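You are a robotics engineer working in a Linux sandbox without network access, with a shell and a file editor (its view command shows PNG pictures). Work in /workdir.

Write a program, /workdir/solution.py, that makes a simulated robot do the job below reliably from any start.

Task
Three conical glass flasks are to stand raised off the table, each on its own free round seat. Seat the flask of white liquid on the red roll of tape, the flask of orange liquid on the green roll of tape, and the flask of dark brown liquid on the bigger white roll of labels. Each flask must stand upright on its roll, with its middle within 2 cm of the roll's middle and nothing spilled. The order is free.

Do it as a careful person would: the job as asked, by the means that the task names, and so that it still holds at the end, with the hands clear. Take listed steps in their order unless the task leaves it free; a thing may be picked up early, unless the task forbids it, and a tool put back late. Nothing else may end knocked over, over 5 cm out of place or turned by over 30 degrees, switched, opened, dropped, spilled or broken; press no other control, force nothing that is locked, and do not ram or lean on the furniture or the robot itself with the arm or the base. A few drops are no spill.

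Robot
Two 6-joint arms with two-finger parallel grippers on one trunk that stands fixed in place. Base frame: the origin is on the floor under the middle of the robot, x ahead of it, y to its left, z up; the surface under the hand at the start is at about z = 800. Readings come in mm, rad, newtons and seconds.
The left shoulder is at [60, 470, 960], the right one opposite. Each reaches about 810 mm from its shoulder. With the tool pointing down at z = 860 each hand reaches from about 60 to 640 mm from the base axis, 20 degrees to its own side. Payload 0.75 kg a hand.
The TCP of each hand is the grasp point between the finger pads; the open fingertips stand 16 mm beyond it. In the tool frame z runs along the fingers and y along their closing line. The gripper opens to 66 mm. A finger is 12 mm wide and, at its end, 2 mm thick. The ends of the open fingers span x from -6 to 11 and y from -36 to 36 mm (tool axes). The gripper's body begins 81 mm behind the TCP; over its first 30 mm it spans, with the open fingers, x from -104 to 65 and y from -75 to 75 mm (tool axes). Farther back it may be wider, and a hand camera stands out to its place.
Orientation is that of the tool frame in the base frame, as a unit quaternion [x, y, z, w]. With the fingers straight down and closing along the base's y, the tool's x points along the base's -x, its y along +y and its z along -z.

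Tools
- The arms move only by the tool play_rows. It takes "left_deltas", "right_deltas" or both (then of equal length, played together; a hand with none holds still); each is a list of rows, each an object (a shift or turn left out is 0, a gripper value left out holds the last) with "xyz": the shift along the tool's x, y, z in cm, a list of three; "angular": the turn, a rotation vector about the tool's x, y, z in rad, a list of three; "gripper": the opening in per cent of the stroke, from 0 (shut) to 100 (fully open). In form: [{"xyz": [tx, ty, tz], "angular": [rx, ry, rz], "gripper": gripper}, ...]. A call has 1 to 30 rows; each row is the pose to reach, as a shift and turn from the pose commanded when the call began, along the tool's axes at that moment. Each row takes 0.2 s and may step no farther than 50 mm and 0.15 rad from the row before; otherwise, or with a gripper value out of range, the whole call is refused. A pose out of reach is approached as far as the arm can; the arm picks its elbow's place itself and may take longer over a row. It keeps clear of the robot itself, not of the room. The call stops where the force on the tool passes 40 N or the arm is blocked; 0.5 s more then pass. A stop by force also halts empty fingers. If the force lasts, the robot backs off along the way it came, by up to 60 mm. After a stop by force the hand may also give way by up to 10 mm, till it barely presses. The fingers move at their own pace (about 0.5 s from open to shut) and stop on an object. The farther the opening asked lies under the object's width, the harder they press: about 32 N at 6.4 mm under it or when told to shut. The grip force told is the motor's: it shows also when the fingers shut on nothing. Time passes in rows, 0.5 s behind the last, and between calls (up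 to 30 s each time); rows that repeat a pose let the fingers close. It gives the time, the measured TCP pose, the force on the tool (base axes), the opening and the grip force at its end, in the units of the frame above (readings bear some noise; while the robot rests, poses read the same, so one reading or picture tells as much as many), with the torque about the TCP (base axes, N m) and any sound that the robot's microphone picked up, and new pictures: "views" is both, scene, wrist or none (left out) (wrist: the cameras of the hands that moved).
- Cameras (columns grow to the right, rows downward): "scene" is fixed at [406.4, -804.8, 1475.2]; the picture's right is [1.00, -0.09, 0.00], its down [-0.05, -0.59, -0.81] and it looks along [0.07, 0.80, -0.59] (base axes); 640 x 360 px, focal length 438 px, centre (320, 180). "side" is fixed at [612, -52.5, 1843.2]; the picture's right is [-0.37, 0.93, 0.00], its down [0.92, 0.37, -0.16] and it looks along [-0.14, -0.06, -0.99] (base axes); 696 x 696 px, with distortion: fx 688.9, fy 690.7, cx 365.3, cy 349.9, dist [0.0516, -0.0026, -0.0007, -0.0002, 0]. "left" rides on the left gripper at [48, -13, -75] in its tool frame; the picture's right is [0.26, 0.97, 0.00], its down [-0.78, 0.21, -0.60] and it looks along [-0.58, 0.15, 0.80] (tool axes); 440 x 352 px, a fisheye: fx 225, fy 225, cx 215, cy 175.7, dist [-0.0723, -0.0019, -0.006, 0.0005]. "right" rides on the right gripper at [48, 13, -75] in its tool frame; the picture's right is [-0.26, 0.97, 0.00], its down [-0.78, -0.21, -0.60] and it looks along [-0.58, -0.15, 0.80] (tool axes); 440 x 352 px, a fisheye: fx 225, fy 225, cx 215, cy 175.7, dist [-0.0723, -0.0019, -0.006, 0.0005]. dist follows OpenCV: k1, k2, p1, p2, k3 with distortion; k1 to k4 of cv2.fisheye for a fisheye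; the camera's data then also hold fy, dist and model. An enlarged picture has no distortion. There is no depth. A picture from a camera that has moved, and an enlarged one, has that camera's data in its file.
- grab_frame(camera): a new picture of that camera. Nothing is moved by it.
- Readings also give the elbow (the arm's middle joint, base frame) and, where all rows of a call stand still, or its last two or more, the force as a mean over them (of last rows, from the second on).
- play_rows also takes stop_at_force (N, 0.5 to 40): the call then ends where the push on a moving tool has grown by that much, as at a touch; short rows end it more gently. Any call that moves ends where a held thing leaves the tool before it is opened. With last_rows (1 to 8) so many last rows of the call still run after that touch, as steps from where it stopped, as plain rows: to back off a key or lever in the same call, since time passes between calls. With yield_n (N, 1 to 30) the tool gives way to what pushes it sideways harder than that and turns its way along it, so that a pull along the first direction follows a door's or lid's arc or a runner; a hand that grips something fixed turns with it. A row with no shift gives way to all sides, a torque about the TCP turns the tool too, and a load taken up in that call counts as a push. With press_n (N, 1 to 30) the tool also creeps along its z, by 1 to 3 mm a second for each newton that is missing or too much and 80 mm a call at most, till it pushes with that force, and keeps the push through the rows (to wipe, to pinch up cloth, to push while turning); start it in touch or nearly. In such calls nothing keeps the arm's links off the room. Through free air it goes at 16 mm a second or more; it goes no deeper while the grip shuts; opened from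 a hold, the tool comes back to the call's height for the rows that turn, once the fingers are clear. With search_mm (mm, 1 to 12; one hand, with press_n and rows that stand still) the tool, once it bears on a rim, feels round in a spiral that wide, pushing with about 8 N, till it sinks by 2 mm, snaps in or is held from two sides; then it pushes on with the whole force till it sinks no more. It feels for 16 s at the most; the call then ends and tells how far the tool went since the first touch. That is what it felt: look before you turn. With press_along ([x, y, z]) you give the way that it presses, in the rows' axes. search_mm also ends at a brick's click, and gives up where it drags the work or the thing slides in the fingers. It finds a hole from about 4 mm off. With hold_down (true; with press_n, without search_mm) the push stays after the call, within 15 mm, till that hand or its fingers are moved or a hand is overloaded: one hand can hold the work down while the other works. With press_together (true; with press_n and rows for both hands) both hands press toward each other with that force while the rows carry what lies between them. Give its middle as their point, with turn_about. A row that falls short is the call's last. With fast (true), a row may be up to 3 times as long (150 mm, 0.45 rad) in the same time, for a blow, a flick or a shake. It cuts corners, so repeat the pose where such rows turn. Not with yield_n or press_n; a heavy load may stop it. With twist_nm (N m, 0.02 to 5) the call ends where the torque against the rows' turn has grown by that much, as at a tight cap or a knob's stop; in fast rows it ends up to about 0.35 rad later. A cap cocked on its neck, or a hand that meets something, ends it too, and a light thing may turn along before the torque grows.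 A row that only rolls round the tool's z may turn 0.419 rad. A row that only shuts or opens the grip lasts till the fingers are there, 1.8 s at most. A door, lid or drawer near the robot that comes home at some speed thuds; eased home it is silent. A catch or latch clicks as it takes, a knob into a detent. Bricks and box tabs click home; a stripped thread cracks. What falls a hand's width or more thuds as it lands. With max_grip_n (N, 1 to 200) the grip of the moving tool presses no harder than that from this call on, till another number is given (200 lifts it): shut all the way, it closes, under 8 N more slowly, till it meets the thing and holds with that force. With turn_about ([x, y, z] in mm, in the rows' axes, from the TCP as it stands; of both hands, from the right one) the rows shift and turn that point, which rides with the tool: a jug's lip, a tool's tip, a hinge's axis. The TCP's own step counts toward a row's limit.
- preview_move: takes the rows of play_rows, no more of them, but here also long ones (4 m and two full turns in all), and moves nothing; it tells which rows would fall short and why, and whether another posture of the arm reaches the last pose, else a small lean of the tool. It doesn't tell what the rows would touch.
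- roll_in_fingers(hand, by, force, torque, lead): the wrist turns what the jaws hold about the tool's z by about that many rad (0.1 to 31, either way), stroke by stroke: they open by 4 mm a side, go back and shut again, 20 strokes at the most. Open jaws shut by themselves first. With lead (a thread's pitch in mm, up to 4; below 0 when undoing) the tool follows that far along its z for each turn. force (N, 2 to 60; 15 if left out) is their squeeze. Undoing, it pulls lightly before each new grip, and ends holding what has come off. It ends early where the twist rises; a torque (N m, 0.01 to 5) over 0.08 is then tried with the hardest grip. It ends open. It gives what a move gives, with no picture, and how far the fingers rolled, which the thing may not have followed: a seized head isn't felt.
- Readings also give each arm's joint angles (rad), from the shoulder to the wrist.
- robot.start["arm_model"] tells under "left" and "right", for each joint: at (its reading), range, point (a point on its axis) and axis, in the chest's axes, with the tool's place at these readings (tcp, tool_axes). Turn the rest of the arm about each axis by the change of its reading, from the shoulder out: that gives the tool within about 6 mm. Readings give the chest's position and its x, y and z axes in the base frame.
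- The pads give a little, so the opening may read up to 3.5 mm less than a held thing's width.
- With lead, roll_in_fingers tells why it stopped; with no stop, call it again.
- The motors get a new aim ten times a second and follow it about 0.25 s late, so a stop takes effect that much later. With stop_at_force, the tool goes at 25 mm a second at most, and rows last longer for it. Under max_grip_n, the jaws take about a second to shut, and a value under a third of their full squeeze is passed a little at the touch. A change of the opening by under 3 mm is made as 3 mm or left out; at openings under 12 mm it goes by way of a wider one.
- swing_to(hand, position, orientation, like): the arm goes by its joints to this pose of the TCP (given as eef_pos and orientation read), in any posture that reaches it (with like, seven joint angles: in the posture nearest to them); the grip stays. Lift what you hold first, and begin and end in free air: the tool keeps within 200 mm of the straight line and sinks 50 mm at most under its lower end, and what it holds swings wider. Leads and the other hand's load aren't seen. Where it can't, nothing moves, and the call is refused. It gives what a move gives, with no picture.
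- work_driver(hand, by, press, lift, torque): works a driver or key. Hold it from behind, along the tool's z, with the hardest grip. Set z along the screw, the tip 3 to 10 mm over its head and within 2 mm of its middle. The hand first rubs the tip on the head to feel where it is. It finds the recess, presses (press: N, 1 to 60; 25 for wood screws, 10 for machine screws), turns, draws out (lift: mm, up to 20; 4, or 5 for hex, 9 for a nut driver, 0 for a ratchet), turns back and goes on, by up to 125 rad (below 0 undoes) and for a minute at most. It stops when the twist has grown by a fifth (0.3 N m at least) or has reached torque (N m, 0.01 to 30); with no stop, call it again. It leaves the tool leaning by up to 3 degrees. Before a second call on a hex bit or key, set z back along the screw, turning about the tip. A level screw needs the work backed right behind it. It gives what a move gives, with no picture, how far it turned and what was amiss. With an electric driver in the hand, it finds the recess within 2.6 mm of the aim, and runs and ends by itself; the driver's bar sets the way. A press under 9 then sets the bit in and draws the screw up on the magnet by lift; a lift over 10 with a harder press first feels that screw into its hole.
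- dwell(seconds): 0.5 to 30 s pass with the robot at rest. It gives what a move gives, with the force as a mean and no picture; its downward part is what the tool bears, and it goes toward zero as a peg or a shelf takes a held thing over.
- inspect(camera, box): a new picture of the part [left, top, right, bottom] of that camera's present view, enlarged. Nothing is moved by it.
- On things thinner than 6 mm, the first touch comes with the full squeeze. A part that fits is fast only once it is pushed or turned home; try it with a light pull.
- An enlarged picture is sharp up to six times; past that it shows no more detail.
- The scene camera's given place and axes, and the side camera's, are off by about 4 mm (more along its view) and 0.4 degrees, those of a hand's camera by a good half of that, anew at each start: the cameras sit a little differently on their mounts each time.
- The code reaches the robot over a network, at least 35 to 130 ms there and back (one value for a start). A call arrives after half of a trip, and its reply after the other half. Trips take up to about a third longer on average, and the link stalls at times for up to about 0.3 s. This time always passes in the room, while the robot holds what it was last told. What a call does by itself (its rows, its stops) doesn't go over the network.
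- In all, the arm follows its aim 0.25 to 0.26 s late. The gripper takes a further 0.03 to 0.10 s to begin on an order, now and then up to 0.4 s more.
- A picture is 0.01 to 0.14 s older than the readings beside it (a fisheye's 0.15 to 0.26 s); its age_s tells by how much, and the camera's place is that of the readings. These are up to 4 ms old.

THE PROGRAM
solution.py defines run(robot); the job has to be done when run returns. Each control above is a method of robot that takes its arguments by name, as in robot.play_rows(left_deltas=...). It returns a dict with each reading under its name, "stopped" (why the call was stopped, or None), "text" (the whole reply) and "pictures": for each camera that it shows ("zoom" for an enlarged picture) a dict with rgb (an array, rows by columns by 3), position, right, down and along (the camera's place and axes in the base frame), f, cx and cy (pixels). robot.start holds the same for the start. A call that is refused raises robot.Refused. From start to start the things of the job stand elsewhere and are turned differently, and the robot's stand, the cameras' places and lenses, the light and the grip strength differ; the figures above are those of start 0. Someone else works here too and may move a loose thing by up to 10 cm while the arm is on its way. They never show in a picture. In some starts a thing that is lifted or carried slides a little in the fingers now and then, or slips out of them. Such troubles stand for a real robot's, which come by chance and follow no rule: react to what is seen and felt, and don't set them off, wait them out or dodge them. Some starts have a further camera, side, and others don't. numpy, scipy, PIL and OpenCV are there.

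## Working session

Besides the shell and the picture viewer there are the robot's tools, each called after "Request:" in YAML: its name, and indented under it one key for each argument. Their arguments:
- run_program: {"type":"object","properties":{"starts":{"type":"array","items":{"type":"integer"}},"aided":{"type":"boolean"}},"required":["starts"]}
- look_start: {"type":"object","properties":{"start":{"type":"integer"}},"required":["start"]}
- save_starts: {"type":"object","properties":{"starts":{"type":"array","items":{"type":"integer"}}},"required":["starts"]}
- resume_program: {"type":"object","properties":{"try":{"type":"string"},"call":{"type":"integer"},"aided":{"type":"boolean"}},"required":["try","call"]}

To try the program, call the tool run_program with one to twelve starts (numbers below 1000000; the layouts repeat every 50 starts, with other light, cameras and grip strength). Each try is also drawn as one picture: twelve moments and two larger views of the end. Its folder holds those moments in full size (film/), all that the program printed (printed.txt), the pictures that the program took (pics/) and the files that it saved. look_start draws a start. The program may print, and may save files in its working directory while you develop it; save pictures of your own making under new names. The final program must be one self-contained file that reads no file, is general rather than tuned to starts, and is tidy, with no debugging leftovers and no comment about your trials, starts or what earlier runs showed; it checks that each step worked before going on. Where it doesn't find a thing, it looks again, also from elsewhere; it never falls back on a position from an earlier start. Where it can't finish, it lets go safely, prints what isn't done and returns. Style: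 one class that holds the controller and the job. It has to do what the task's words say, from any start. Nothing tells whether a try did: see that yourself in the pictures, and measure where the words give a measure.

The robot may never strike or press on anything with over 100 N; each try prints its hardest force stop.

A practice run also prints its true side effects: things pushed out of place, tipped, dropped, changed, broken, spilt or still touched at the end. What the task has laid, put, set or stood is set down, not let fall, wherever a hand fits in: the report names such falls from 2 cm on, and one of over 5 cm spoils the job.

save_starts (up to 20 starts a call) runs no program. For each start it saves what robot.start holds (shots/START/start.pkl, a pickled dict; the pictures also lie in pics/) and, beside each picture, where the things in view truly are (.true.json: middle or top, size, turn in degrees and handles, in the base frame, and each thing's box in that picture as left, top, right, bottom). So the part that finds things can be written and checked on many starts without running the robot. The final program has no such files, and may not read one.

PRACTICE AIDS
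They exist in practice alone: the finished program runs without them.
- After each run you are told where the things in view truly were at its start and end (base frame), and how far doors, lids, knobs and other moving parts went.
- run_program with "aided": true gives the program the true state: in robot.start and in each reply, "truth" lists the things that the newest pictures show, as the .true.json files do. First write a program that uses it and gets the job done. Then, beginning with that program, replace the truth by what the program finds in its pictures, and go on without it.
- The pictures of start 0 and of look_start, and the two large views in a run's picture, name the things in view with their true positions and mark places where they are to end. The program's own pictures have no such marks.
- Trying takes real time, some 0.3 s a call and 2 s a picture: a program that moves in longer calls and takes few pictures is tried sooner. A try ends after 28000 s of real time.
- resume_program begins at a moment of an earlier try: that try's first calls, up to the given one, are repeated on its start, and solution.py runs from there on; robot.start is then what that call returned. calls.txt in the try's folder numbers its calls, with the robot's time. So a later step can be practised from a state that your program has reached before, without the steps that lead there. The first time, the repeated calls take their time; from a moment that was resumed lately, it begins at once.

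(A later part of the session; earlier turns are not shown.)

View /workdir/runs/033_start7727/film.png

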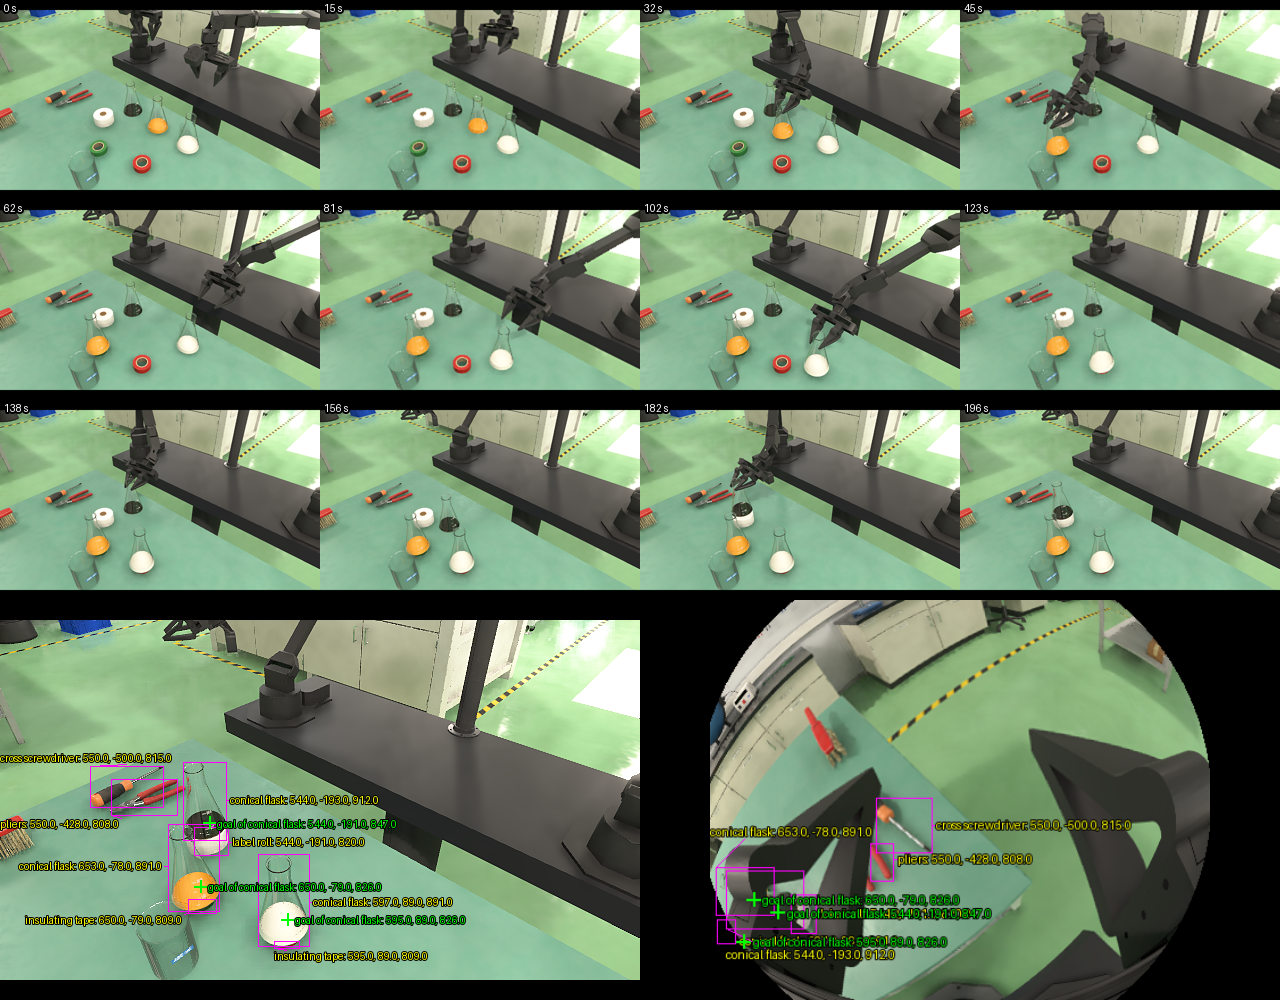

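```bash
cd /workdir && cmp solution.py runs/033_start7727/solution.py && echo same_as_run && sed -n 1,520p solution.py
```

```text
same_as_run
"""Seat three conical flasks on their rolls.

Each flask is taken by the neck from the side, with the hand camera on top. The fixed
cameras map the table, and the hand camera ties the soft arm to that map.
Lengths are in mm, angles in rad, and a thing's place is the middle of its foot.
"""
import itertools

import cv2
import numpy as np
from scipy.optimize import least_squares
from scipy.spatial.transform import Rotation

SEAT_OF = {"white": "red", "orange": "green", "dark": "label"}
TITLE = {"white": "flask of white liquid", "orange": "flask of orange liquid",
         "dark": "flask of dark brown liquid", "red": "red tape", "green": "green tape",
         "label": "label roll"}
HEAVY_SEATS = {"label"}  # stays put when a flask is pushed along on it, unlike a tape
OUTWARD = {"left": 1.0, "right": -1.0}
UP = np.array([0.0, 0.0, 1.0])
TABLE_Z = 800.0

# Bodies as stacks of cylinders: radius, bottom, top.
FLASK_RADIUS = 42
FLASK_BODY = [(FLASK_RADIUS, 0, 25), (38, 25, 50), (32, 50, 75), (26, 75, 100), (20, 100, 145)]
BODY = {"white": FLASK_BODY, "orange": FLASK_BODY, "dark": FLASK_BODY,
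        "red": [(31, 0, 19)], "green": [(31, 0, 19)], "label": [(40, 0, 40)]}
HEIGHT = {name: body[-1][2] for name, body in BODY.items()}

# The open hand as balls in the tool frame: x, y, z, radius.
HAND_BALLS = np.array(
    [(2, side * y, z, r) for side in (1, -1)
     for y, z, r in ((35, 8, 9), (40, -20, 13), (48, -52, 20))]
    + [(0, y, -98, 28) for y in (-52, -26, 0, 26, 52)]
    + [(50, 0, -82, 24), (-50, 0, -102, 28), (-80, 0, -102, 33),
       (0, 0, -145, 38), (0, 0, -200, 40)], float)
FOREARM_RADIUS = 35.0

GRIP_HEIGHT = 121.0     # of the grip above the flask's foot
NECK_WIDTHS = (27, 41)  # what the gripper may read on a neck
MOST_SLIDE = 8.0        # a flask that slides farther in the fingers is gripped anew
STANDOFF = 100.0        # where the straight way in to a neck begins
WITHDRAWAL = 60.0       # the straight way out
CLEARANCE = 16.0        # under a carried flask
LAST_LOOK = 108.0       # a carried flask stops this short of its seat, to leave it in view
TRANSIT_Z = 1100.0
MOVE_RANGE = 135.0      # how far from its last place a thing is looked for first
WELL_SEATED = 14.0
PITCHES = np.radians([30, 38, 20, 10])
# Heights that a flask may be carried over, and their costs: a low flask cannot fall far.
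CARRY_OVER = {0: 0, HEIGHT["red"]: 8, HEIGHT["label"]: 20, HEIGHT["white"]: 45}
PATIENCE = 15           # attempts for each flask; one that ends without a grip counts thrice


# ---------------------------------------------------------------- geometry

def unit(vector):
    return vector / np.linalg.norm(vector, axis=-1, keepdims=True)


def turn(rotvec):
    return Rotation.from_rotvec(rotvec).as_matrix()


def turn_between(start, end):
    """The rotation vector, in base axes, that takes one orientation to another."""
    return Rotation.from_matrix(end @ start.T).as_rotvec()


def apart(a, b):
    """Distance as seen from above."""
    return float(np.hypot(a[0] - b[0], a[1] - b[1]))


def at_level(place, level):
    return np.array([place[0], place[1], level])


def bearing(start, end):
    return np.arctan2(end[1] - start[1], end[0] - start[0])


def ahead(heading):
    return np.array([np.cos(heading), np.sin(heading), 0.0])


def grip_axes(heading, pitch):
    """Tool axes with the fingers pitched down, closing level, and the camera on top."""
    z = ahead(heading) * np.cos(pitch) - UP * np.sin(pitch)
    x = ahead(heading) * np.sin(pitch) + UP * np.cos(pitch)
    return np.column_stack([x, np.cross(z, x), z])


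def between(poses, step, angle_step):
    """Places and axes that fill a chain of poses in steps no longer than those given."""
    places, axes = [poses[0][0][None]], [poses[0][1][None]]
    for (p0, r0), (p1, r1) in zip(poses, poses[1:]):
        swing = turn_between(r0, r1)
        count = max(np.linalg.norm(p1 - p0) / step, np.linalg.norm(swing) / angle_step, 1)
        share = np.linspace(0, 1, int(np.ceil(count)) + 1)[1:, None]
        places.append(p0 + share * (p1 - p0))
        axes.append(turn(share * swing) @ r0)
    return np.concatenate(places), np.concatenate(axes)


def read_arm(model, chest):
    """Link lengths and joint conventions out of the robot's own arm model."""
    point, axis, at = np.array(model["point"]), np.array(model["axis"]), model["at"]
    upper, fore = point[3] - point[1], point[5] - point[3]
    return {"shoulder": point[1] + chest,
            "upper": np.linalg.norm(upper),
            "fore": np.linalg.norm(fore),
            "hand": np.linalg.norm(model["tcp"] - point[5]),
            "crank": np.arctan2(np.cross(UP, upper) @ axis[1], upper[2]) - at[1],
            "sense": np.sign(axis[0][2]),
            "range": np.array(model["range"])}


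def arm_postures(arm, places, axes):
    """Joint angles, elbows, wrists and the spare reach for tool poses, with the elbow up."""
    wrist = places - arm["hand"] * axes[:, :, 2]
    reach = wrist - arm["shoulder"]
    waist = np.arctan2(reach[:, 1], reach[:, 0])
    span = np.linalg.norm(reach, axis=1)
    lean = np.arccos(reach[:, 2] / span)
    a, b = arm["upper"], arm["fore"]
    upper = lean - np.arccos(np.clip((a * a + span ** 2 - b * b) / (2 * a * span), -1, 1))
    fore = lean + np.arccos(np.clip((b * b + span ** 2 - a * a) / (2 * b * span), -1, 1))
    elbow = arm["shoulder"] + a * np.column_stack(
        [np.sin(upper) * np.cos(waist), np.sin(upper) * np.sin(waist), np.cos(upper)])
    m = Rotation.from_euler("ZY", np.column_stack([waist, fore])).inv().as_matrix() @ axes
    shoulder = upper - arm["crank"]
    joints = np.column_stack([
        arm["sense"] * waist, shoulder, np.zeros(len(span)), fore - shoulder,
        arm["sense"] * np.arctan2(m[:, 1, 2], m[:, 0, 2]),
        np.arccos(np.clip(m[:, 2, 2], -1, 1)),
        arm["sense"] * np.arctan2(m[:, 2, 1], -m[:, 2, 0])])
    return joints, elbow, wrist, a + b - span


def arm_poses(arm, joints):
    """Tool places and axes for joint angles."""
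    waist, roll, spin = arm["sense"] * joints[:, [0, 4, 6]].T
    upper, fore = joints[:, 1] + arm["crank"], joints[:, 1] + joints[:, 3]
    link = [Rotation.from_euler("ZY", np.column_stack([waist, lean])) for lean in (upper, fore)]
    axes = (link[1] * Rotation.from_euler("ZYZ", np.column_stack([roll, joints[:, 5], spin]))
            ).as_matrix()
    wrist = arm["shoulder"] + link[0].apply(arm["upper"] * UP) + link[1].apply(arm["fore"] * UP)
    return wrist + arm["hand"] * axes[:, :, 2], axes


def cylinders(places, but):
    """All bodies but one as rows of x, y, radius, bottom, top."""
    return np.array([(x, y, radius, z + bottom, z + top)
                     for name, (x, y, z) in places.items() if name != but
                     for radius, bottom, top in BODY[name]]).reshape(-1, 5)


def least_gap(points, solids, radius=0.0, height=0.0, pad=0.0):
    """The least gap between upright cylinders on the points, grown by pad, and the solids."""
    if not len(solids):
        return np.inf
    x, y, z = (points[..., i, None] for i in range(3))
    across = np.hypot(x - solids[:, 0], y - solids[:, 1]) - solids[:, 2] - radius
    upright = np.maximum(z - solids[:, 4], solids[:, 3] - z - height)
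    gap = np.where((across > 0) & (upright > 0),
                   np.hypot(across, upright), np.maximum(across, upright))
    return float((gap.min(-1) - pad).min())


def path_room(arm, skew, poses, solids, laden=False):
    """The least room along a path of the hand, with or without a flask. Little spare reach
    counts as little room, and a path that the arm can't follow at ease gives -inf."""
    places, axes = between(poses, 20.0, 0.1)
    joints, elbow, wrist, spare = arm_postures(arm, places - skew[3:], turn(-skew[:3]) @ axes)
    margin = np.minimum(joints - arm["range"][:, 0], arm["range"][:, 1] - joints)
    if (spare.min() < 6 or joints[:, 5].min() < 0.26 or np.delete(margin, 2, 1).min() < 0.2
            or np.abs(np.diff(joints, axis=0)).max(initial=0) > 0.7):
        return -np.inf
    balls = places[:, None] + HAND_BALLS[:, :3] @ axes.transpose(0, 2, 1)
    forearm = wrist[:, None] + np.linspace(0.15, 0.75, 4)[:, None] * (elbow - wrist)[:, None]
    room = min(least_gap(balls, solids, pad=HAND_BALLS[:, 3]),
               least_gap(forearm, solids, pad=FOREARM_RADIUS), 8 + 0.4 * spare.min())
    for radius, bottom, top in FLASK_BODY if laden else []:
        slabs = places + (bottom - GRIP_HEIGHT) * UP
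        room = min(room, least_gap(slabs, solids, radius, top - bottom))
    return room


def axes_merit(score):
    """What the room round a grip adds to a plan's score; lack of it weighs much."""
    return 0.1 * score - max(15 - score, 0)


# ---------------------------------------------------------------- vision

# Outlines as rings (radius, height), each with the mix of red, green and blue that
# falls off across it from the inside to the outside.
LIQUID = [(39.5, 2), (40.8, 6), (36.5, 16)]
TAPE = [(30.7, 0), (30.7, 19)]
OUTLINES = {
    "white": [(LIQUID, (1, 0, 0))],
    "orange": [(LIQUID, (0.6, 0, -0.6))],
    "dark": [(LIQUID, (0, -1.5, 0))],
    "red": [(TAPE, (0.7, -0.7, 0)), ([(16.8, 19)], (-0.7, 0, 0))],
    "green": [(TAPE, (0, 2, -2.5)), ([(16.8, 19)], (-0.7, 0, 0))],
    "label": [([(39.7, 0), (39.7, 40)], (1, 0, 0)), ([(13.1, 40)], (0, 0, -0.8))],
}
# A flask's rim shows as two thin dark rings: radius, height.
RIM = [(18.6, 144.5), (15.9, 141.5)]
# The coloured face of each thing: height, inner radius, outer radius.
FACE = {"white": (10, 0, 38), "orange": (10, 0, 38), "dark": (10, 0, 38),
        "red": (15, 19, 31), "green": (15, 19, 31), "label": (32, 15, 40)}
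CIRCLE = np.array([(np.cos(a), np.sin(a), 0) for a in np.radians(np.arange(0, 360, 5))])
CELL = 3.0
GRID = np.stack(np.meshgrid(np.arange(240, 960, CELL), np.arange(-720, 720, CELL),
                            [0.0], indexing="ij"), -1)[:, :, 0]


def make_view(picture):
    """A picture with its camera, and its colours as multiples of the table's colour."""
    view = {key: picture.get(key) for key in ("f", "fy", "cx", "cy", "dist", "model")}
    axes = np.column_stack([picture["right"], picture["down"], picture["along"]])
    view["axes"] = Rotation.from_matrix(axes).as_matrix()
    view["place"] = np.array(picture["position"], float)
    rgb = picture["rgb"].astype(np.float32)
    middle = GRID[(np.abs(GRID[..., 1]) < 400) & (np.abs(GRID[..., 0] - 580) < 220)]
    table = sample(rgb, project(view, middle[None, ::7] + TABLE_Z * UP))[0]
    table = table[np.isfinite(table[:, 0])]
    if len(table) < 50:
        table = rgb.reshape(-1, 3)
    table = table[table[:, 1] >= 0.6 * np.percentile(table[:, 1], 80)]
    view["colour"] = rgb / np.maximum(np.median(table, axis=0), 1).astype(np.float32)
    grey = cv2.GaussianBlur(view["colour"].mean(2), (0, 0), 0.6)
    filled = cv2.morphologyEx(grey, cv2.MORPH_CLOSE,
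                              cv2.getStructuringElement(cv2.MORPH_ELLIPSE, (5, 5)))
    view["lines"] = np.minimum((filled - grey) / (filled + 0.3) / 0.07, 1)
    return view


def project(view, points):
    """Pixel columns and rows of points in the base frame; NaN behind the camera."""
    x, y, z = np.moveaxis((points - view["place"]) @ view["axes"], -1, 0)
    z, k = np.where(z > 1, z, np.nan), view["dist"]
    a, b = x / z, y / z
    r2 = a * a + b * b + 1e-12
    if view["model"] == "fisheye":
        angle = np.arctan(np.sqrt(r2))
        scale = angle * np.polyval([*k[::-1], 1], angle ** 2) / np.sqrt(r2)
        a, b = a * scale, b * scale
    elif k is not None:
        scale = np.where(r2 < 2, np.polyval([k[4], k[1], k[0], 1], r2), np.nan)
        a, b = (a * scale + 2 * k[2] * a * b + k[3] * (r2 + 2 * a * a),
                b * scale + 2 * k[3] * a * b + k[2] * (r2 + 2 * b * b))
    return np.stack([view["cx"] + view["f"] * a, view["cy"] + (view["fy"] or view["f"]) * b],
                    -1) - 0.5


def sample(image, pixels):
    """The image at a two-dimensional array of pixels; NaN outside it."""
    pixels = np.nan_to_num(pixels, nan=-9.0).clip(-9, 9999).astype(np.float32)
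    return cv2.remap(image, pixels, None, cv2.INTER_LINEAR,
                     borderMode=cv2.BORDER_CONSTANT, borderValue=(np.nan,) * 4)


def ramp(value, low, high):
    return np.clip((value - low) / (high - low), 0, 1)


def likeness(name, colour):
    """How much each pixel has the colour of the named thing, from 0 to 1."""
    red, green, blue = np.moveaxis(np.log(colour + 0.02), -1, 0)
    warm, yellow = red - green, green - blue
    if name == "red":
        return ramp(warm - yellow, 0.45, 0.75) * ramp(red, -0.4, -0.1)
    if name == "orange":
        return ramp(yellow, 0.2, 0.35) * ramp(warm, 0.1, 0.25) * ramp(red, 0.0, 0.15)
    if name == "green":
        return ramp(yellow - warm, 0.15, 0.35)
    if name == "dark":
        return ramp(-np.maximum(red, green), 0.15, 0.5)
    seen = np.nan_to_num(red, nan=0.0)
    level = cv2.medianBlur(np.uint8(np.clip(128 + 100 * seen, 98, 255)), 51) / 100 - 1.28
    headroom = np.clip(np.percentile(seen, 99.9) - level, 0.1, 0.5)
    return ramp((red - level) / headroom, 0.3, 0.7) * ramp(-yellow, -0.25, -0.1)


def ring_mean(image, inner, outer):
    steps = np.arange(-int(outer / CELL), int(outer / CELL) + 1) * CELL
    radius = np.hypot(steps[:, None], steps)
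    kernel = ((radius >= inner) & (radius <= outer)).astype(np.float32)
    return cv2.filter2D(image, -1, kernel / kernel.sum(), borderType=cv2.BORDER_CONSTANT)


def candidates(view, name, level, near=None, within=np.inf):
    """Places on that level where a patch has the thing's colour and size, best first."""
    height, inner, outer = FACE[name]
    colour = sample(view["colour"], project(view, GRID + (level + height) * UP))
    like = np.nan_to_num(likeness(name, colour)).astype(np.float32)
    score = ring_mean(like, inner + 2 * bool(inner), outer - 3)
    score -= ring_mean(like, outer + 8, outer + 22)
    if name == "white":
        score *= ramp(ring_mean(like, 0, 16), 0.6, 0.9)
    if near is not None:
        score[np.linalg.norm(GRID[..., :2] - near[:2], axis=-1) > within] = 0
    found = []
    while len(found) < 6 and score.max() > 0.3:
        cell = np.unravel_index(score.argmax(), score.shape)
        found.append((GRID[cell] + level * UP, score[cell]))
        score[np.linalg.norm(GRID - GRID[cell], axis=-1) < 45] = 0
    return found


def ray_frame(direction):
    along = unit(direction)
    across = unit(np.cross(along, [0.6, 0.8, 0.01]))
    return np.column_stack([across, np.cross(along, across), along])


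def outline(view, foot, rings, frame):
    """Evenly spaced points on the silhouette of a stack of rings, and their outward normals."""
    points = np.concatenate([foot + radius * CIRCLE + height * UP for radius, height in rings])
    local = (points - view["place"]) @ frame
    flat = np.float32(1000 * local[:, :2] / local[:, 2:])
    hull = cv2.convexHull(flat, returnPoints=False)[:, 0]
    hull = np.append(hull, hull[0])
    run = np.append(0, np.cumsum(np.linalg.norm(np.diff(flat[hull], axis=0), axis=1)))
    even = np.linspace(0, run[-1], len(CIRCLE), endpoint=False)
    points = np.column_stack([np.interp(even, run, column) for column in points[hull].T])
    pixels = project(view, points)
    tangent = np.roll(pixels, -1, 0) - np.roll(pixels, 1, 0)
    normals = unit(tangent[:, ::-1] * [1, -1])
    return points, normals * np.sign(np.nansum(normals * (pixels - np.nanmean(pixels, axis=0))))


def edge_profiles(view, shape, foot, frame, offsets):
    """For each outline point: the edge strength at these offsets along its normal, and
    how many pixels it moves outward for each mm that the thing moves along the frame."""
    strengths, slopes = [], []
    for index, (rings, mix) in enumerate(OUTLINES[shape]):
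        points, normals = outline(view, foot, rings, frame)
        pixels = project(view, points)
        slopes.append(np.column_stack([
            np.sum((project(view, points + axis) - pixels) * normals, 1) for axis in frame.T]))
        probes = pixels[:, None] + offsets[:, None] * normals[:, None]
        inside = sample(view["colour"], probes - normals[:, None])
        outside = sample(view["colour"], probes + normals[:, None])
        strength = (inside - outside) @ np.array(mix, np.float32)
        if index == 0:
            beyond = sample(view["colour"], probes + 3 * normals[:, None])
            strength[(beyond[..., 1] < 0.42) & (beyond[..., 2] > beyond[..., 1])] = 0
        strengths.append(strength)
    return np.nan_to_num(np.concatenate(strengths)), np.nan_to_num(np.concatenate(slopes))


def trace(view, shape, foot, span=12.0, depth=0.12):
    """Fit a shape to the edges within span of a guess and within that share of its range.

    Gives the foot, its covariance, the line of sight and the share of the outline found.
    """
    height = np.mean([ring[1] for ring in OUTLINES[shape][0][0]])
    sight = foot + height * UP - view["place"]
    distance, frame = np.linalg.norm(sight), ray_frame(sight)
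    if distance < 50 or not frame[:, 2] @ view["axes"][:, 2] > 0.35:
        return None
    per_mm = view["f"] / distance
    size = OUTLINES[shape][0][0][0][0] * per_mm
    step = max(0.7, span * per_mm / 14)
    reach = 1.5 * span * per_mm + depth * size + 3
    offsets = np.arange(-reach, reach, 0.5)
    strength, slope = edge_profiles(view, shape, foot, frame, offsets)
    peaks = strength.max(1).reshape(len(OUTLINES[shape]), -1)
    strong = np.repeat(np.maximum(np.percentile(peaks, 60, axis=1), 0.15), peaks.shape[1])
    votes = cv2.GaussianBlur(np.clip(strength / strong[:, None], 0, 1), (0, 1), step)
    sideways = np.linspace(-span, span, 2 * int(np.ceil(span * per_mm / step)) + 1)
    ranges = distance * np.linspace(-depth, depth, 2 * int(np.ceil(depth * size / 0.7)) + 1)
    shifts = np.array(list(itertools.product(sideways, sideways, ranges)))
    columns = np.clip(np.rint(2 * (shifts @ slope.T + reach)).astype(int), 0, len(offsets) - 1)
    foot = foot + frame @ shifts[votes[np.arange(len(votes)), columns].sum(1).argmax()]

    offsets = np.arange(-2.5, 2.6, 0.25)
    prior = np.diag([0.01, 0.01, 1 / (depth * distance) ** 2])
    for tolerance in (2.0, 1.5, 1.2):
        strength, slope = edge_profiles(view, shape, foot, frame, offsets)
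        peak = strength.max(1)
        crest = np.maximum(strength - 0.7 * peak[:, None], 0)
        miss = crest @ offsets / (crest.sum(1) + 1e-9)
        weight = ramp(peak / strong, 0.15, 0.45) * ramp(-np.abs(miss), -tolerance, -tolerance / 2)
        normal = slope.T @ (weight[:, None] * slope)
        foot = foot + frame @ np.linalg.solve(normal + prior, slope.T @ (weight * miss))
    # Neighbouring edge points err alike, so a whole outline counts as a few of them.
    covariance = np.linalg.inv(normal * 20 / len(weight) + prior)
    covariance += np.diag([0.5, 0.5, 0.012 * distance]) ** 2
    return {"foot": foot, "covariance": frame @ covariance @ frame.T,
            "ray": unit(foot + height * UP - view["place"]),
            "support": min(part.mean() for part in np.split(weight, len(OUTLINES[shape])))}


def trace_rim(view, foot, span=10.0, depth=0.06, up=UP):
    """Like trace, for the rim of a flask whose axis points up that way."""
    sight = foot + RIM[0][1] * up - view["place"]
    distance, frame = np.linalg.norm(sight), ray_frame(sight)
    if distance < 40 or not frame[:, 2] @ view["axes"][:, 2] > 0.35:
        return None
    rings = [radius * CIRCLE[::2] @ ray_frame(up).T + height * up for radius, height in RIM]
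    pixel = distance / view["f"]
    box = np.array([span, span, depth * distance])
    cell = max(pixel, span / 12) * np.array([1, 1, 0.6 * distance / RIM[0][0]])
    passes = []
    for blur in (0.5 * cell[0] / pixel, 0.1):
        steps = [range(-count, count + 1) for count in np.rint(box / cell).astype(int)]
        feet = foot + (cell * list(itertools.product(*steps))) @ frame.T
        lines = cv2.GaussianBlur(view["lines"], (0, 0), blur)
        outer, inner = (np.nan_to_num(sample(lines, project(view, feet[:, None] + ring))).mean(1)
                        for ring in rings)
        passes.append(np.sqrt(outer * inner))
        foot, box, cell = feet[passes[-1].argmax()], np.minimum(box, 1.25 * cell), cell / 4
    spread = [0.5 + 0.4 * pixel] * 2 + [distance * (0.012 + 0.03 * pixel)]
    return {"foot": foot, "covariance": frame @ np.diag(spread) ** 2 @ frame.T,
            "ray": unit(foot + RIM[0][1] * up - view["place"]),
            "support": passes[1].max() - np.median(passes[0])}


def on_level(sighting, level):
    """Where the line of sight puts the foot if the thing stands on that level."""
    return sighting["foot"] + sighting["ray"] * (level - sighting["foot"][2]) / sighting["ray"][2]


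def find(view, name, level, near=None, within=np.inf, depth=0.02):
    """The best sighting of a thing that stands on that level, or None."""
    best = None
    for guess, score in candidates(view, name, level, near, within):
        seen = trace(view, name, guess, depth=depth)
        if seen is None or seen["support"] < 0.5:
            continue
        seen["place"], seen["merit"] = on_level(seen, level), seen["support"] + score
        if name == "white" and (near is None or apart(near, guess) > 40):
            # Other things are white and round as well, but have a core or lack a rim.
            roll = trace(view, "label", on_level(seen, level + 12) - 12 * UP)
            rim = trace_rim(view, seen["place"], depth=depth)
            if (roll and roll["support"] > 0.6
                    or not rim or rim["support"] < max(0.12, (1.65 - seen["merit"]) / 2)):
                continue
        if best is None or seen["merit"] > best["merit"]:
            best = seen
    return best


def free_table(view, places):
    """For each cell of the grid, how far it is from any edge that no mapped thing explains."""
    fine, broad = (cv2.GaussianBlur(np.log(view["colour"] + 0.1), (0, 0), blur)
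                   for blur in (0.8, 1.6))
    edges = cv2.GaussianBlur(np.abs(fine - broad).max(2), (0, 0), 1.0)
    for name, place in places.items():
        rings = [place + (radius + 12) * CIRCLE + (top + 5) * UP for radius, _, top in BODY[name]]
        rings.append(at_level(place, TABLE_Z) + (BODY[name][0][0] + 28) * CIRCLE)
        pixels = np.nan_to_num(project(view, np.concatenate(rings))).clip(-999, 9999)
        cv2.fillConvexPoly(edges, cv2.convexHull(np.int32(pixels)), 0)
    edges = sample(edges, project(view, GRID + TABLE_Z * UP))
    busy = np.uint8(edges > np.nanmedian(edges) + 0.009)
    _, patches, stats, _ = cv2.connectedComponentsWithStats(busy)
    busy[stats[patches, cv2.CC_STAT_AREA] < 20] = 0
    return CELL * cv2.distanceTransform(1 - busy, cv2.DIST_L2, 5)


def least_free(free, places):
    """The least free distance at these places; 0 off the grid."""
    cells = (places[None, :, 1::-1] - GRID[0, 0, 1::-1]) / CELL
    return float(np.nan_to_num(sample(free, cells)).min())


def skewed(view, skew):
    """The view after its camera is turned about the view's pivot and shifted."""
    rotation, pivot = turn(skew[:3]), view["pivot"] + skew[3:]
    return {**view, "axes": rotation @ view["axes"], "pivot": pivot,
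            "place": pivot + rotation @ (view["place"] - view["pivot"])}


def tie_to_map(pivot, sightings, places, spread):
    """The turn about the pivot and the shift that bring a camera's sightings onto the map.

    sightings are pairs of a name and a sighting. Each thing may be a little off its mapped
    place, and a few may be far off. Also gives the things' fitted places.
    """
    names = sorted({name for name, _ in sightings})
    whiten = [np.linalg.inv(np.linalg.cholesky(seen["covariance"])) for _, seen in sightings]

    def fitted(x):
        return {name: places[name] + np.append(off, 0)
                for name, off in zip(names, x[6:].reshape(-1, 2))}

    def residuals(x):
        back, feet = turn(x[:3]).T, fitted(x)
        misses = [w @ (pivot + back @ (feet[name] - pivot - x[3:6]) - seen["foot"])
                  for (name, seen), w in zip(sightings, whiten)]
        misses += list(x[6:].reshape(-1, 2) / 2.5)
        damped = [m * np.sqrt(np.log1p(m @ m / 9 + 1e-9) / (m @ m / 9 + 1e-9)) for m in misses]
        return np.concatenate([x[:6] / spread, *damped])

    starts = [np.zeros(6 + 2 * len(names))]
    for name, seen in sightings:
        starts.append(starts[0].copy())
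        starts[-1][6 + 2 * names.index(name):][:2] = (seen["foot"] - places[name])[:2]
    scale = np.append(spread, np.full(2 * len(names), 5.0))
    best = min((least_squares(residuals, x, x_scale=scale, max_nfev=40) for x in starts),
               key=lambda fit: fit.cost)
    return best.x[:6], fitted(best.x)


# ---------------------------------------------------------------- controller and job

class FlaskSeater:
    """Works with one hand at a time. A step that goes wrong raises RuntimeError."""

    def __init__(self, robot):
        self.robot = robot
        self.reading = robot.start
        chest = np.array(robot.start["chest position"])
        self.arms = {hand: read_arm(robot.start["arm_model"][hand], chest) for hand in OUTWARD}
        self.fixed = [camera for camera in ("side", "scene") if camera in robot.start["pictures"]]
```

```bash
cd /workdir && sed -n 521,1044p solution.py
```

```text
        # The turn and shift from what each hand or fixed camera reports to the map.
        self.skew = {camera: np.zeros(6) for camera in [*OUTWARD, *self.fixed]}
        # How far each joint's aim has to run ahead of it, going down and going up.
        self.slack = {hand: np.zeros((2, 7)) for hand in OUTWARD}
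        # The map: where the flasks and rolls stand, and how far the table is free of the rest.
        self.places, self.free = {}, None
        self.hand = self.aim = None
        # The flask in the hand, its foot and axis in the tool frame, and the way it came.
        self.held = self.hang = self.upright = self.trail = None
        # The flasks that were lowered onto their seats and felt to rest there.
        self.rested = set()

    # ------------------------------------------------------------ moving

    def read_pose(self):
        return (np.array(self.reading[self.hand + "_eef_pos"]),
                Rotation.from_quat(self.reading[self.hand + "_orientation"]).as_matrix())

    def pose(self):
        """The hand's pose on the map."""
        (place, axes), skew = self.read_pose(), self.skew[self.hand]
        return place + skew[3:], turn(skew[:3]) @ axes

    def lead(self):
        """How far the joints' aims lie ahead of the joints."""
        places, axes = zip(self.read_pose(), self.aim)
        joints = arm_postures(self.arms[self.hand], np.array(places), np.array(axes))[0]
        return np.diff(np.unwrap(joints, axis=0), axis=0)[0]

    def swing(self, place, axes):
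        like = arm_postures(self.arms[self.hand], place[None], axes[None])[0][0]
        self.aim = self.read_pose()
        self.reading = self.robot.swing_to(
            hand=self.hand, position=place.tolist(), like=like.tolist(),
            orientation=Rotation.from_matrix(axes).as_quat().tolist())
        self.aim = self.read_pose() if self.reading["stopped"] else (place, axes)

    def play(self, aims, **extra):
        for first in range(0, len(aims), 30):
            part, (start, frame) = aims[first:first + 30], self.aim
            rows = [{"xyz": (frame.T @ (place - start) / 10).tolist(),
                     "angular": (frame.T @ turn_between(frame, axes)).tolist(), **extra}
                    for place, axes in part]
            self.reading = self.robot.play_rows(**{self.hand + "_deltas": rows})
            if self.reading["stopped"] or "out of reach" in self.reading["text"]:
                self.aim = self.read_pose()
                raise RuntimeError(self.reading["stopped"] or "a pose is out of reach")
            self.aim = part[-1]

    def glide(self, poses, step=15.0):
        """Move through poses on the map, with each joint's aim led by its slack."""
        arm, skew, slack = self.arms[self.hand], self.skew[self.hand], self.slack[self.hand]
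        places, axes = between([self.pose(), *poses], step, step / 300)
        joints = arm_postures(arm, places - skew[3:], turn(-skew[:3]) @ axes)[0]
        joints = np.unwrap(joints, axis=0)
        moves, leads = np.diff(joints, axis=0), [self.lead()]
        down, up = 0.88 * slack + 0.12 * slack[::-1]
        for move in moves:
            leads.append(np.clip(leads[-1], np.where(move > 0.002, up, -np.inf),
                                 np.where(move < -0.002, down, np.inf)))
        aims = zip(*arm_poses(arm, joints[1:] + leads[1:]))
        self.play(list(zip(*between([self.aim, *aims], 48.0, 0.145)))[1:])
        if step <= 15:
            last, lead = moves[-3:].sum(0), self.lead()
            slack[0] = np.where(last < -0.02, lead, np.minimum(slack[0], lead))
            slack[1] = np.where(last > 0.02, lead, np.maximum(slack[1], lead))

    def settle(self, pose, tolerance, check=None):
        """Go to a pose on the map, and make up for what the soft joints leave undone."""
        for _ in range(6):
            self.glide([pose])
            if check:
                check()
            if np.linalg.norm(self.pose()[0] - pose[0]) < tolerance:
                return
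        if np.linalg.norm(self.pose()[0] - pose[0]) > 10:
            raise RuntimeError("the hand does not get to its place")

    def travel(self, place, axes):
        """Go to above a place, on the level that is clear of all things."""
        start, start_axes = self.pose()
        self.glide([(at_level(start, max(start[2], TRANSIT_Z)), start_axes),
                    (at_level(place, TRANSIT_Z), axes)], 35.0)

    def grip(self, opening):
        self.play([self.aim] * 2, gripper=opening)

    def park_pose(self):
        side, shoulder = OUTWARD[self.hand], self.arms[self.hand]["shoulder"]
        place = at_level(shoulder + [260, 90 * side, 0], TRANSIT_Z)
        return place, grip_axes(0.6 * side, PITCHES[0])

    def park(self, hand):
        """Take a hand from its starting pose out of the cameras' way."""
        self.hand = hand
        place, axes = self.park_pose()
        self.swing(place + [0, -90 * OUTWARD[hand], 30], self.read_pose()[1])
        self.swing(place, axes)

    def take_up(self, hand):
        """Work with this hand from now on; it starts out parked."""
        self.hand = hand
        self.swing(*self.park_pose())

    # ------------------------------------------------------------ looking

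    def view(self, camera):
        view = make_view(self.robot.grab_frame(camera=camera)["pictures"][camera])
        view["pivot"] = self.read_pose()[0] if camera == self.hand else view["place"]
        return skewed(view, self.skew[camera])

    def fixed_views(self):
        return [self.view(camera) for camera in self.fixed]

    def tie(self, camera, view, sightings, doubt):
        """Correct a camera's skew, which is in doubt by that many mm, by things on the map."""
        sightings = [(name, seen) for name, seen in sightings if seen and seen["support"] > 0.4]
        spread = doubt * np.repeat([1 / 250 if camera == self.hand else 1 / 600, 1.0], 3)
        change, feet = tie_to_map(view["pivot"], sightings, self.places, spread)
        skew = self.skew[camera]
        skew[:3] = Rotation.from_matrix(turn(change[:3]) @ turn(skew[:3])).as_rotvec()
        skew[3:] += change[3:]
        return skewed(view, change), feet

    def spot(self, views, name, level, near, within):
        """Put a thing on the map if one of the views shows it there."""
        sightings = [seen for view in views if (seen := find(view, name, level, near, within))]
        if sightings:
            self.places[name] = max(sightings, key=lambda seen: (
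                seen["merit"] - 2 * seen["ray"][2]
                + 2 * (near is not None and apart(seen["place"], near) < 15)))["place"]
        return bool(sightings)

    def seat_top(self, flask, places=None):
        seat = SEAT_OF[flask]
        return (places or self.places)[seat] + HEIGHT[seat] * UP

    def survey(self, views):
        """Bring the map up to date; gives the things that are missing in the views."""
        before = dict(self.places)
        missing = {name for name in BODY if name != self.held
                   and not self.spot(views, name, TABLE_Z, self.places.get(name), MOVE_RANGE)}
        for flask, seat in SEAT_OF.items():
            if flask == self.held or seat not in self.places:
                continue
            # A flask may be on its seat if that is hidden, or too near to leave it room.
            top, hidden = self.seat_top(flask), seat in missing
            close = apart(self.places.get(flask, top), top) < (100 if hidden else 65)
            if (hidden if flask in missing else close) and self.spot(views, flask, top[2], top, 40):
                missing -= {flask, seat}
            elif close and self.held and flask in self.rested:
                # Half hidden by the arm, a seated flask can seem to stand behind its seat.
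                self.places[flask] = before[flask]
        return missing

    def moved_since(self, places):
        return [name for name, place in places.items() if apart(self.places[name], place) > 12]

    def tie_fixed_cameras(self):
        for camera, view in zip(self.fixed, self.fixed_views()):
            sightings = [(name, find(view, name, TABLE_Z)) for name in self.places]
            self.survey([self.tie(camera, view, sightings, 6.0)[0]])

    def look(self, doubt):
        """Tie the hand to the map by its camera; gives the view and the feet that it shows."""
        view = self.view(self.hand)
        covered = [SEAT_OF[name] for name, place in self.places.items() if place[2] > TABLE_Z]
        ranges = {name: np.linalg.norm(place - view["place"])
                  for name, place in self.places.items() if name not in covered}
        sightings = [(name, find(view, name, self.places[name][2], self.places[name],
                                 15 + doubt * (1 + distance / 150), 0.04 + doubt / 150))
                     for name, distance in ranges.items()]
        view, feet = self.tie(self.hand, view, sightings, doubt)
        sightings = [(name, trace(view, name, foot, 4.0, 0.04)) for name, foot in feet.items()]
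        sightings += [(name, trace_rim(view, feet.get(name, self.places[name]), 14.0, 0.1))
                      for name in SEAT_OF if ranges.get(name, np.inf) < 330]
        return self.tie(self.hand, view, sightings, doubt)

    def overlook(self, hand, across):
        self.take_up(hand)
        place = np.array([400.0, across * OUTWARD[hand], TRANSIT_Z])
        heading = bearing(self.arms[hand]["shoulder"], place) + 0.7 * OUTWARD[hand]
        self.travel(place, grip_axes(heading, PITCHES[0]))

    def search(self, missing):
        """Look with the hand cameras from several places; gives what stays missing."""
        for across, hand in itertools.product((0, 250), OUTWARD):
            if not missing:
                break
            if self.attempt(self.overlook, hand, across):
                missing = missing & self.survey([self.look(15.0)[0]])
            self.clear()
        return missing

    # ------------------------------------------------------------ planning

    def laden_room(self, hand, route, solids):
        poses = [(foot + GRIP_HEIGHT * UP, axes) for foot, axes in route]
        return path_room(self.arms[hand], self.skew[hand], poses, solids, laden=True)

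    def goal(self, flask, places):
        """Where a flask is to stand: in its seat's middle, or a little off to make room."""
        top, shift = self.seat_top(flask, places), np.zeros(3)
        for other, seat in SEAT_OF.items():
            if other != flask and {other, seat} <= places.keys():
                beside, share = (other, 1.0) if places[other][2] > TABLE_Z else (seat, 0.5)
                lack = max(2 * FLASK_RADIUS + 9 - apart(top, places[beside]), 0)
                shift += share * lack * ahead(bearing(places[beside], top))
        return top + shift * 9 / max(np.linalg.norm(shift), 9)

    def best_axes(self, hand, pitch, foot, solids, back):
        """The heading with most room to hold a flask at that place: its score and the axes."""
        arm, neck, found = self.arms[hand], foot + GRIP_HEIGHT * UP, []
        for offset in np.radians(np.arange(12, 80, 6)):
            axes = grip_axes(bearing(arm["shoulder"], neck) + OUTWARD[hand] * offset, pitch)
            poses = [(neck + CLEARANCE * UP, axes), (neck, axes), (neck - back * axes[:, 2], axes)]
            room = path_room(arm, self.skew[hand], poses, solids)
            found.append((min(room, 35.0) - 6 * abs(offset - 0.6), axes))
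        return max(found, key=lambda option: option[0])

    def crossings(self, hand, foot, hover, axes, solids):
        """The places from which a flask can cross onto its seat, each with cost and room.

        Along the closing line is best, for then the fingers keep a slipping flask upright.
        """
        for angle in np.radians(np.arange(0, 360, 15)):
            edge = hover + LAST_LOOK * ahead(bearing(hover, hover + axes[:, 2]) + angle)
            room = self.laden_room(hand, [(edge, axes), (hover, axes)], solids) + 7
            detour = apart(foot, edge) - apart(foot, hover)
            if room > 9:
                yield edge, 14 * np.cos(angle) ** 2 + 0.04 * detour, min(room, 25)

    def best_route(self, hand, pitch, foot, axes, flask, places):
        """The way of a held flask to beside its seat: its score, and feet with axes."""
        solids, goal = cylinders(places, but=flask), self.goal(flask, places)
        score, end_axes = self.best_axes(hand, pitch, goal, solids, WITHDRAWAL)
        best, mid_axes = (-np.inf, None), turn(turn_between(axes, end_axes) / 2) @ axes
        if score < 3:
            return best
        options = [(cost + toll + 0.06 * abs(bulge), room, edge, height, bulge)
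                   for edge, cost, room
                   in self.crossings(hand, foot, goal + CLEARANCE * UP, end_axes, solids)
                   for height, toll in CARRY_OVER.items() for bulge in (0, -50, 50, -100, 100)]
        for cost, room, edge, height, bulge in sorted(options, key=lambda option: option[0]):
            if room - cost <= best[0]:
                continue
            start, stop = (at_level(end, TABLE_Z + height + CLEARANCE) for end in (foot, edge))
            via = (start + stop) / 2 + bulge * ahead(bearing(start, stop) + np.pi / 2)
            route = [(start, axes), (via, mid_axes), (stop, end_axes), (edge, end_axes)]
            free = least_free(self.free, between([*route, (goal, end_axes)], 10.0, np.inf)[0])
            cost += np.clip(FLASK_RADIUS + 14 - free, 0, 30)
            room = min(room, self.laden_room(hand, route, solids))
            needed = np.clip(self.laden_room(hand, route[:1], solids) - 1, -3, 5)
            if room > needed and room - cost > best[0]:
                best = room - cost, route
        return best[0] + axes_merit(score), best[1]

    def plan_flask(self, flask, places):
        """The best way to take a flask for its seat: score, hand, pitch and axes."""
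        solids, foot, plans = cylinders(places, but=flask), places[flask], [(-np.inf,)]
        for rank, pitch in enumerate(PITCHES):
            for hand in OUTWARD:
                score, axes = self.best_axes(hand, pitch, foot, solids, STANDOFF)
                if score > 0:
                    route_score = self.best_route(hand, pitch, foot, axes, flask, places)[0]
                    plans.append((route_score + axes_merit(score) - rank, hand, pitch, axes))
            if max(plan[0] for plan in plans) > 10:
                break
        return max(plans, key=lambda plan: plan[0])

    def plan(self, flasks):
        """The flask to begin with so that all have most room, and its hand, pitch and axes."""
        plans, orders = {}, []
        for order in itertools.permutations(flasks):
            places, scores = dict(self.places), []
            for index, flask in enumerate(order):
                key = flask, frozenset(order[:index])
                if key not in plans:
                    plans[key] = self.plan_flask(flask, places)
                scores.append(plans[key][0])
                places[flask] = self.goal(flask, places)
            if scores and np.isfinite(scores[0]):
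                scores = np.maximum(scores, -99)
                orders.append((scores.min() + 0.3 * scores.sum(), order[0]))
        if not orders:
            return None
        flask = max(orders)[1]
        return (flask, *plans[flask, frozenset()][1:])

    # ------------------------------------------------------------ handling

    def sight_neck(self, flask, planned, doubt):
        feet = self.look(doubt)[1]
        if flask not in feet or apart(feet[flask], planned) > 15:
            raise RuntimeError(f"the {TITLE[flask]} is not where it was")
        self.places[flask] = feet[flask]
        return feet[flask] + GRIP_HEIGHT * UP

    def pick(self, flask, axes):
        """Close in on the neck in stages, looking before each, and grip it."""
        places, planned = dict(self.places), self.places[flask]
        self.travel(planned - STANDOFF * axes[:, 2], axes)
        for distance, doubt in ((STANDOFF, 15.0), (45.0, 6.0), (0.0, 4.0)):
            if distance:
                self.survey(self.fixed_views())
            if moved := self.moved_since(places):
                raise RuntimeError(f"the {TITLE[moved[0]]} has moved")
            neck = self.sight_neck(flask, planned, doubt)
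            self.settle((neck - distance * axes[:, 2], axes), 3.5 + distance / 20)
        for _ in range(3):
            neck = self.sight_neck(flask, planned, 4.0)
            if np.linalg.norm(neck - self.pose()[0]) < 4.5:
                break
            self.settle((neck, axes), 3.0)
        place, axes = self.pose()
        if np.linalg.norm(neck - place) > 8:
            raise RuntimeError("the fingers do not get round the neck")
        self.rested.discard(flask)
        self.held, self.upright, self.trail = flask, axes.T @ UP, [self.places[flask]]
        self.hang = axes.T @ (self.places[flask] - place) * [1, 0, 1]
        self.grip(0)
        self.check_hold()

    def holds(self):
        width = self.reading[self.hand + "_gripper_width"]
        return self.held is not None and NECK_WIDTHS[0] < width < NECK_WIDTHS[1]

    def foot(self):
        """Where the held flask's foot is."""
        place, axes = self.pose()
        return place + axes @ self.hang

    def holding(self, foot, axes):
        """The hand's pose that puts the held flask's foot there."""
        return foot - axes @ self.hang, axes

    def measure_hold(self):
        """See by its rim how the flask hangs in the fingers; gives how far it has slid down."""
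        if not self.holds():
            raise RuntimeError("the fingers do not hold the neck")
        view, (place, axes) = self.view(self.hand), self.pose()
        up = axes @ self.upright
        rim = trace_rim(view, place - (GRIP_HEIGHT + 11) * up, 18.0, 0.3, up)
        if rim and rim["support"] > 0.25:
            self.hang = axes.T @ (rim["foot"] - place)
        return -self.hang @ self.upright - GRIP_HEIGHT

    def check_hold(self):
        if self.measure_hold() > MOST_SLIDE:
            raise RuntimeError("the flask has slid in the fingers")

    def bring(self, foot, axes, tolerance=6.0):
        self.settle(self.holding(foot, axes), tolerance, self.check_hold)
        self.trail.append(foot)

    def watch(self):
        """Update the map, and the hand's skew by the held flask; tells whether that is seen."""
        views, foot = self.fixed_views(), self.foot()
        self.survey(views)
        for view in views:
            seen = find(view, self.held, foot[2], foot, 30)
            if seen and seen["support"] > 0.6:
                self.skew[self.hand][3:] += seen["ray"][2] ** 2 * (seen["place"] - foot)
                return True
        return False

    def follow(self, route):
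        """Bring the flask along a route and over its seat; False if a thing moves meanwhile."""
        places, (edge, axes) = dict(self.places), route[-1]
        for point in route[:-1]:
            self.bring(*point)
            self.watch()
            if self.moved_since(places):
                return False
        hover = self.goal(self.held, self.places) + CLEARANCE * UP
        brink = BODY[SEAT_OF[self.held]][0][0] + FLASK_RADIUS
        self.settle(self.holding(edge, axes), 6.0)
        # The hold is checked halfway too, lest a flask that slips down shove its seat along.
        for distance, tolerance in ((brink + 9, 4.0), (brink / 2, 10.0), (0.0, 6.0)):
            self.bring(hover + distance * ahead(bearing(hover, edge)), axes, tolerance)
        self.watch()
        return not self.moved_since(places)

    def carry(self, flask, pitch):
        """Get the flask over its seat, by a new route whenever needed; gives the hand's axes."""
        for _ in range(4):
            _, route = self.best_route(self.hand, pitch, self.foot(), self.pose()[1],
                                       flask, self.places)
            if route is None:
                raise RuntimeError(f"there is no way to the {TITLE[SEAT_OF[flask]]}")
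            if self.follow(route):
                return route[-1][1]
        raise RuntimeError("the things do not stay in place")

    def lower(self, level):
        """Lower the flask in small steps until it is borne, which should be near that level."""
        foot, axes = self.foot(), self.pose()[1]
        if foot[2] > level + 10:
            self.glide([self.holding(at_level(foot, level + 8), axes)])
        free_aim, stalls = self.aim, 0
        while stalls < (2 if self.foot()[2] < level + 6 else 4):
            before = self.foot()[2]
            if before < level - 10:
                raise RuntimeError("nothing bears the flask")
            self.glide([self.holding(at_level(foot, before - 4), axes)])
            stalls = stalls + 1 if before - self.foot()[2] < 1.2 else 0
            if not stalls:
                free_aim = self.aim
        self.play([free_aim])

    def let_go(self, level):
        if self.held:
            self.places[self.held], self.held = at_level(self.foot(), level), None
        self.grip(100)

    def set_down(self, level):
        self.lower(level)
        self.measure_hold()
        if self.foot()[2] > level + 12:
            raise RuntimeError("the flask meets something too high")
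        self.rested.add(self.held)
        self.let_go(level)

    def push_home(self):
        """If the flask has slid down onto a heavy seat, push it to the middle without a lift."""
        places, axes = dict(self.places), self.pose()[1]
        if SEAT_OF[self.held] in HEAVY_SEATS and self.measure_hold() > MOST_SLIDE and self.watch():
            foot, goal = self.foot(), self.goal(self.held, places)
            if apart(foot, goal) < 58 and not self.moved_since(places):
                self.settle(self.holding(at_level(goal, foot[2]), axes), 5.0, self.measure_hold)
                self.set_down(goal[2])

    def put_aside(self):
        """Stand the held flask on the table where it is, or else back along the way it came."""
        self.measure_hold()
        solids, axes = cylinders(self.places, but=self.held), self.pose()[1]
        way, _ = between([(foot, axes) for foot in [self.foot(), *self.trail[::-1]]], 15.0, np.inf)
        level = self.trail[0][2]
        for index, spot in enumerate(way):
            gap = least_gap(at_level(spot, TABLE_Z), solids, FLASK_RADIUS, HEIGHT[self.held])
            if gap > 12 or spot[2] < TABLE_Z + HEIGHT["red"] / 2:
                way, level = way[:index + 1], TABLE_Z
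                break
        if apart(way[0], way[-1]) > 8:
            height = max(way[:, 2].max(), self.trail[-1][2])
            self.settle(self.holding(at_level(way[0], height), axes), 5.0, self.measure_hold)
            self.glide([self.holding(at_level(spot, height), axes) for spot in way])
        self.lower(level)
        self.let_go(level)

    def withdraw(self):
        self.let_go(TABLE_Z)
        if self.reading[self.hand + "_gripper_width"] < NECK_WIDTHS[1] + 10:
            raise RuntimeError("the fingers have not opened")
        place, axes = self.pose()
        if place[2] < TRANSIT_Z - 50:
            self.glide([(place - WITHDRAWAL * axes[:, 2], axes)])
        self.travel(*self.park_pose())

    def clear(self):
        """Put down what the hand still holds, and take the hand out of the way."""
        for put_down in (self.push_home, self.put_aside, self.put_aside,
                         lambda: self.lower(TABLE_Z)):
            if self.held:
                self.reading = self.robot.dwell(seconds=0.5)
            if self.holds():
                self.attempt(put_down)
        for _ in range(3):
            if self.attempt(self.withdraw):
                return

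    # ------------------------------------------------------------ the job

    def attempt(self, step, *arguments):
        """Do a step; a setback in it is told and gives False."""
        try:
            step(*arguments)
        except (RuntimeError, ValueError, self.robot.Refused) as trouble:
            print(f"Setback of the {self.hand} hand: {trouble}")
            return False
        return True

    def seat(self, flask, hand, pitch, axes):
        self.take_up(hand)
        self.pick(flask, axes)
        axes = self.carry(flask, pitch)
        goal = self.goal(flask, self.places)
        if apart(self.foot(), goal) > 4:
            self.settle(self.holding(goal + CLEARANCE * UP, axes), 4.0)
        self.set_down(goal[2])

    def unseated(self, missing):
        """The flasks that are not both felt and seen to stand well on their seats."""
        return [flask for flask, seat in SEAT_OF.items()
                if flask not in self.rested or {flask, seat} & missing
                or self.places[flask][2] == TABLE_Z
                or apart(self.places[flask], self.places[seat]) > WELL_SEATED]

    def run(self):
        for hand in OUTWARD:
            self.attempt(self.park, hand)
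        self.tie_fixed_cameras()
        patience = dict.fromkeys(SEAT_OF, PATIENCE)
        while True:
            views = self.fixed_views()
            missing = self.search(self.survey(views))
            self.free = free_table(views[0], self.places)
            undone = self.unseated(missing)
            plan = self.plan([flask for flask in undone
                              if patience[flask] > 0 and not {flask, SEAT_OF[flask]} & missing])
            if plan is None:
                break
            self.trail = None
            self.attempt(self.seat, *plan)
            self.clear()
            patience[plan[0]] -= 1 if self.trail else 3
        for flask in undone:
            print(f"Not done: the {TITLE[flask]} is not seated on the {TITLE[SEAT_OF[flask]]}.")
        if not undone:
            print("All three flasks are seated.")


def run(robot):
    FlaskSeater(robot).run()
```

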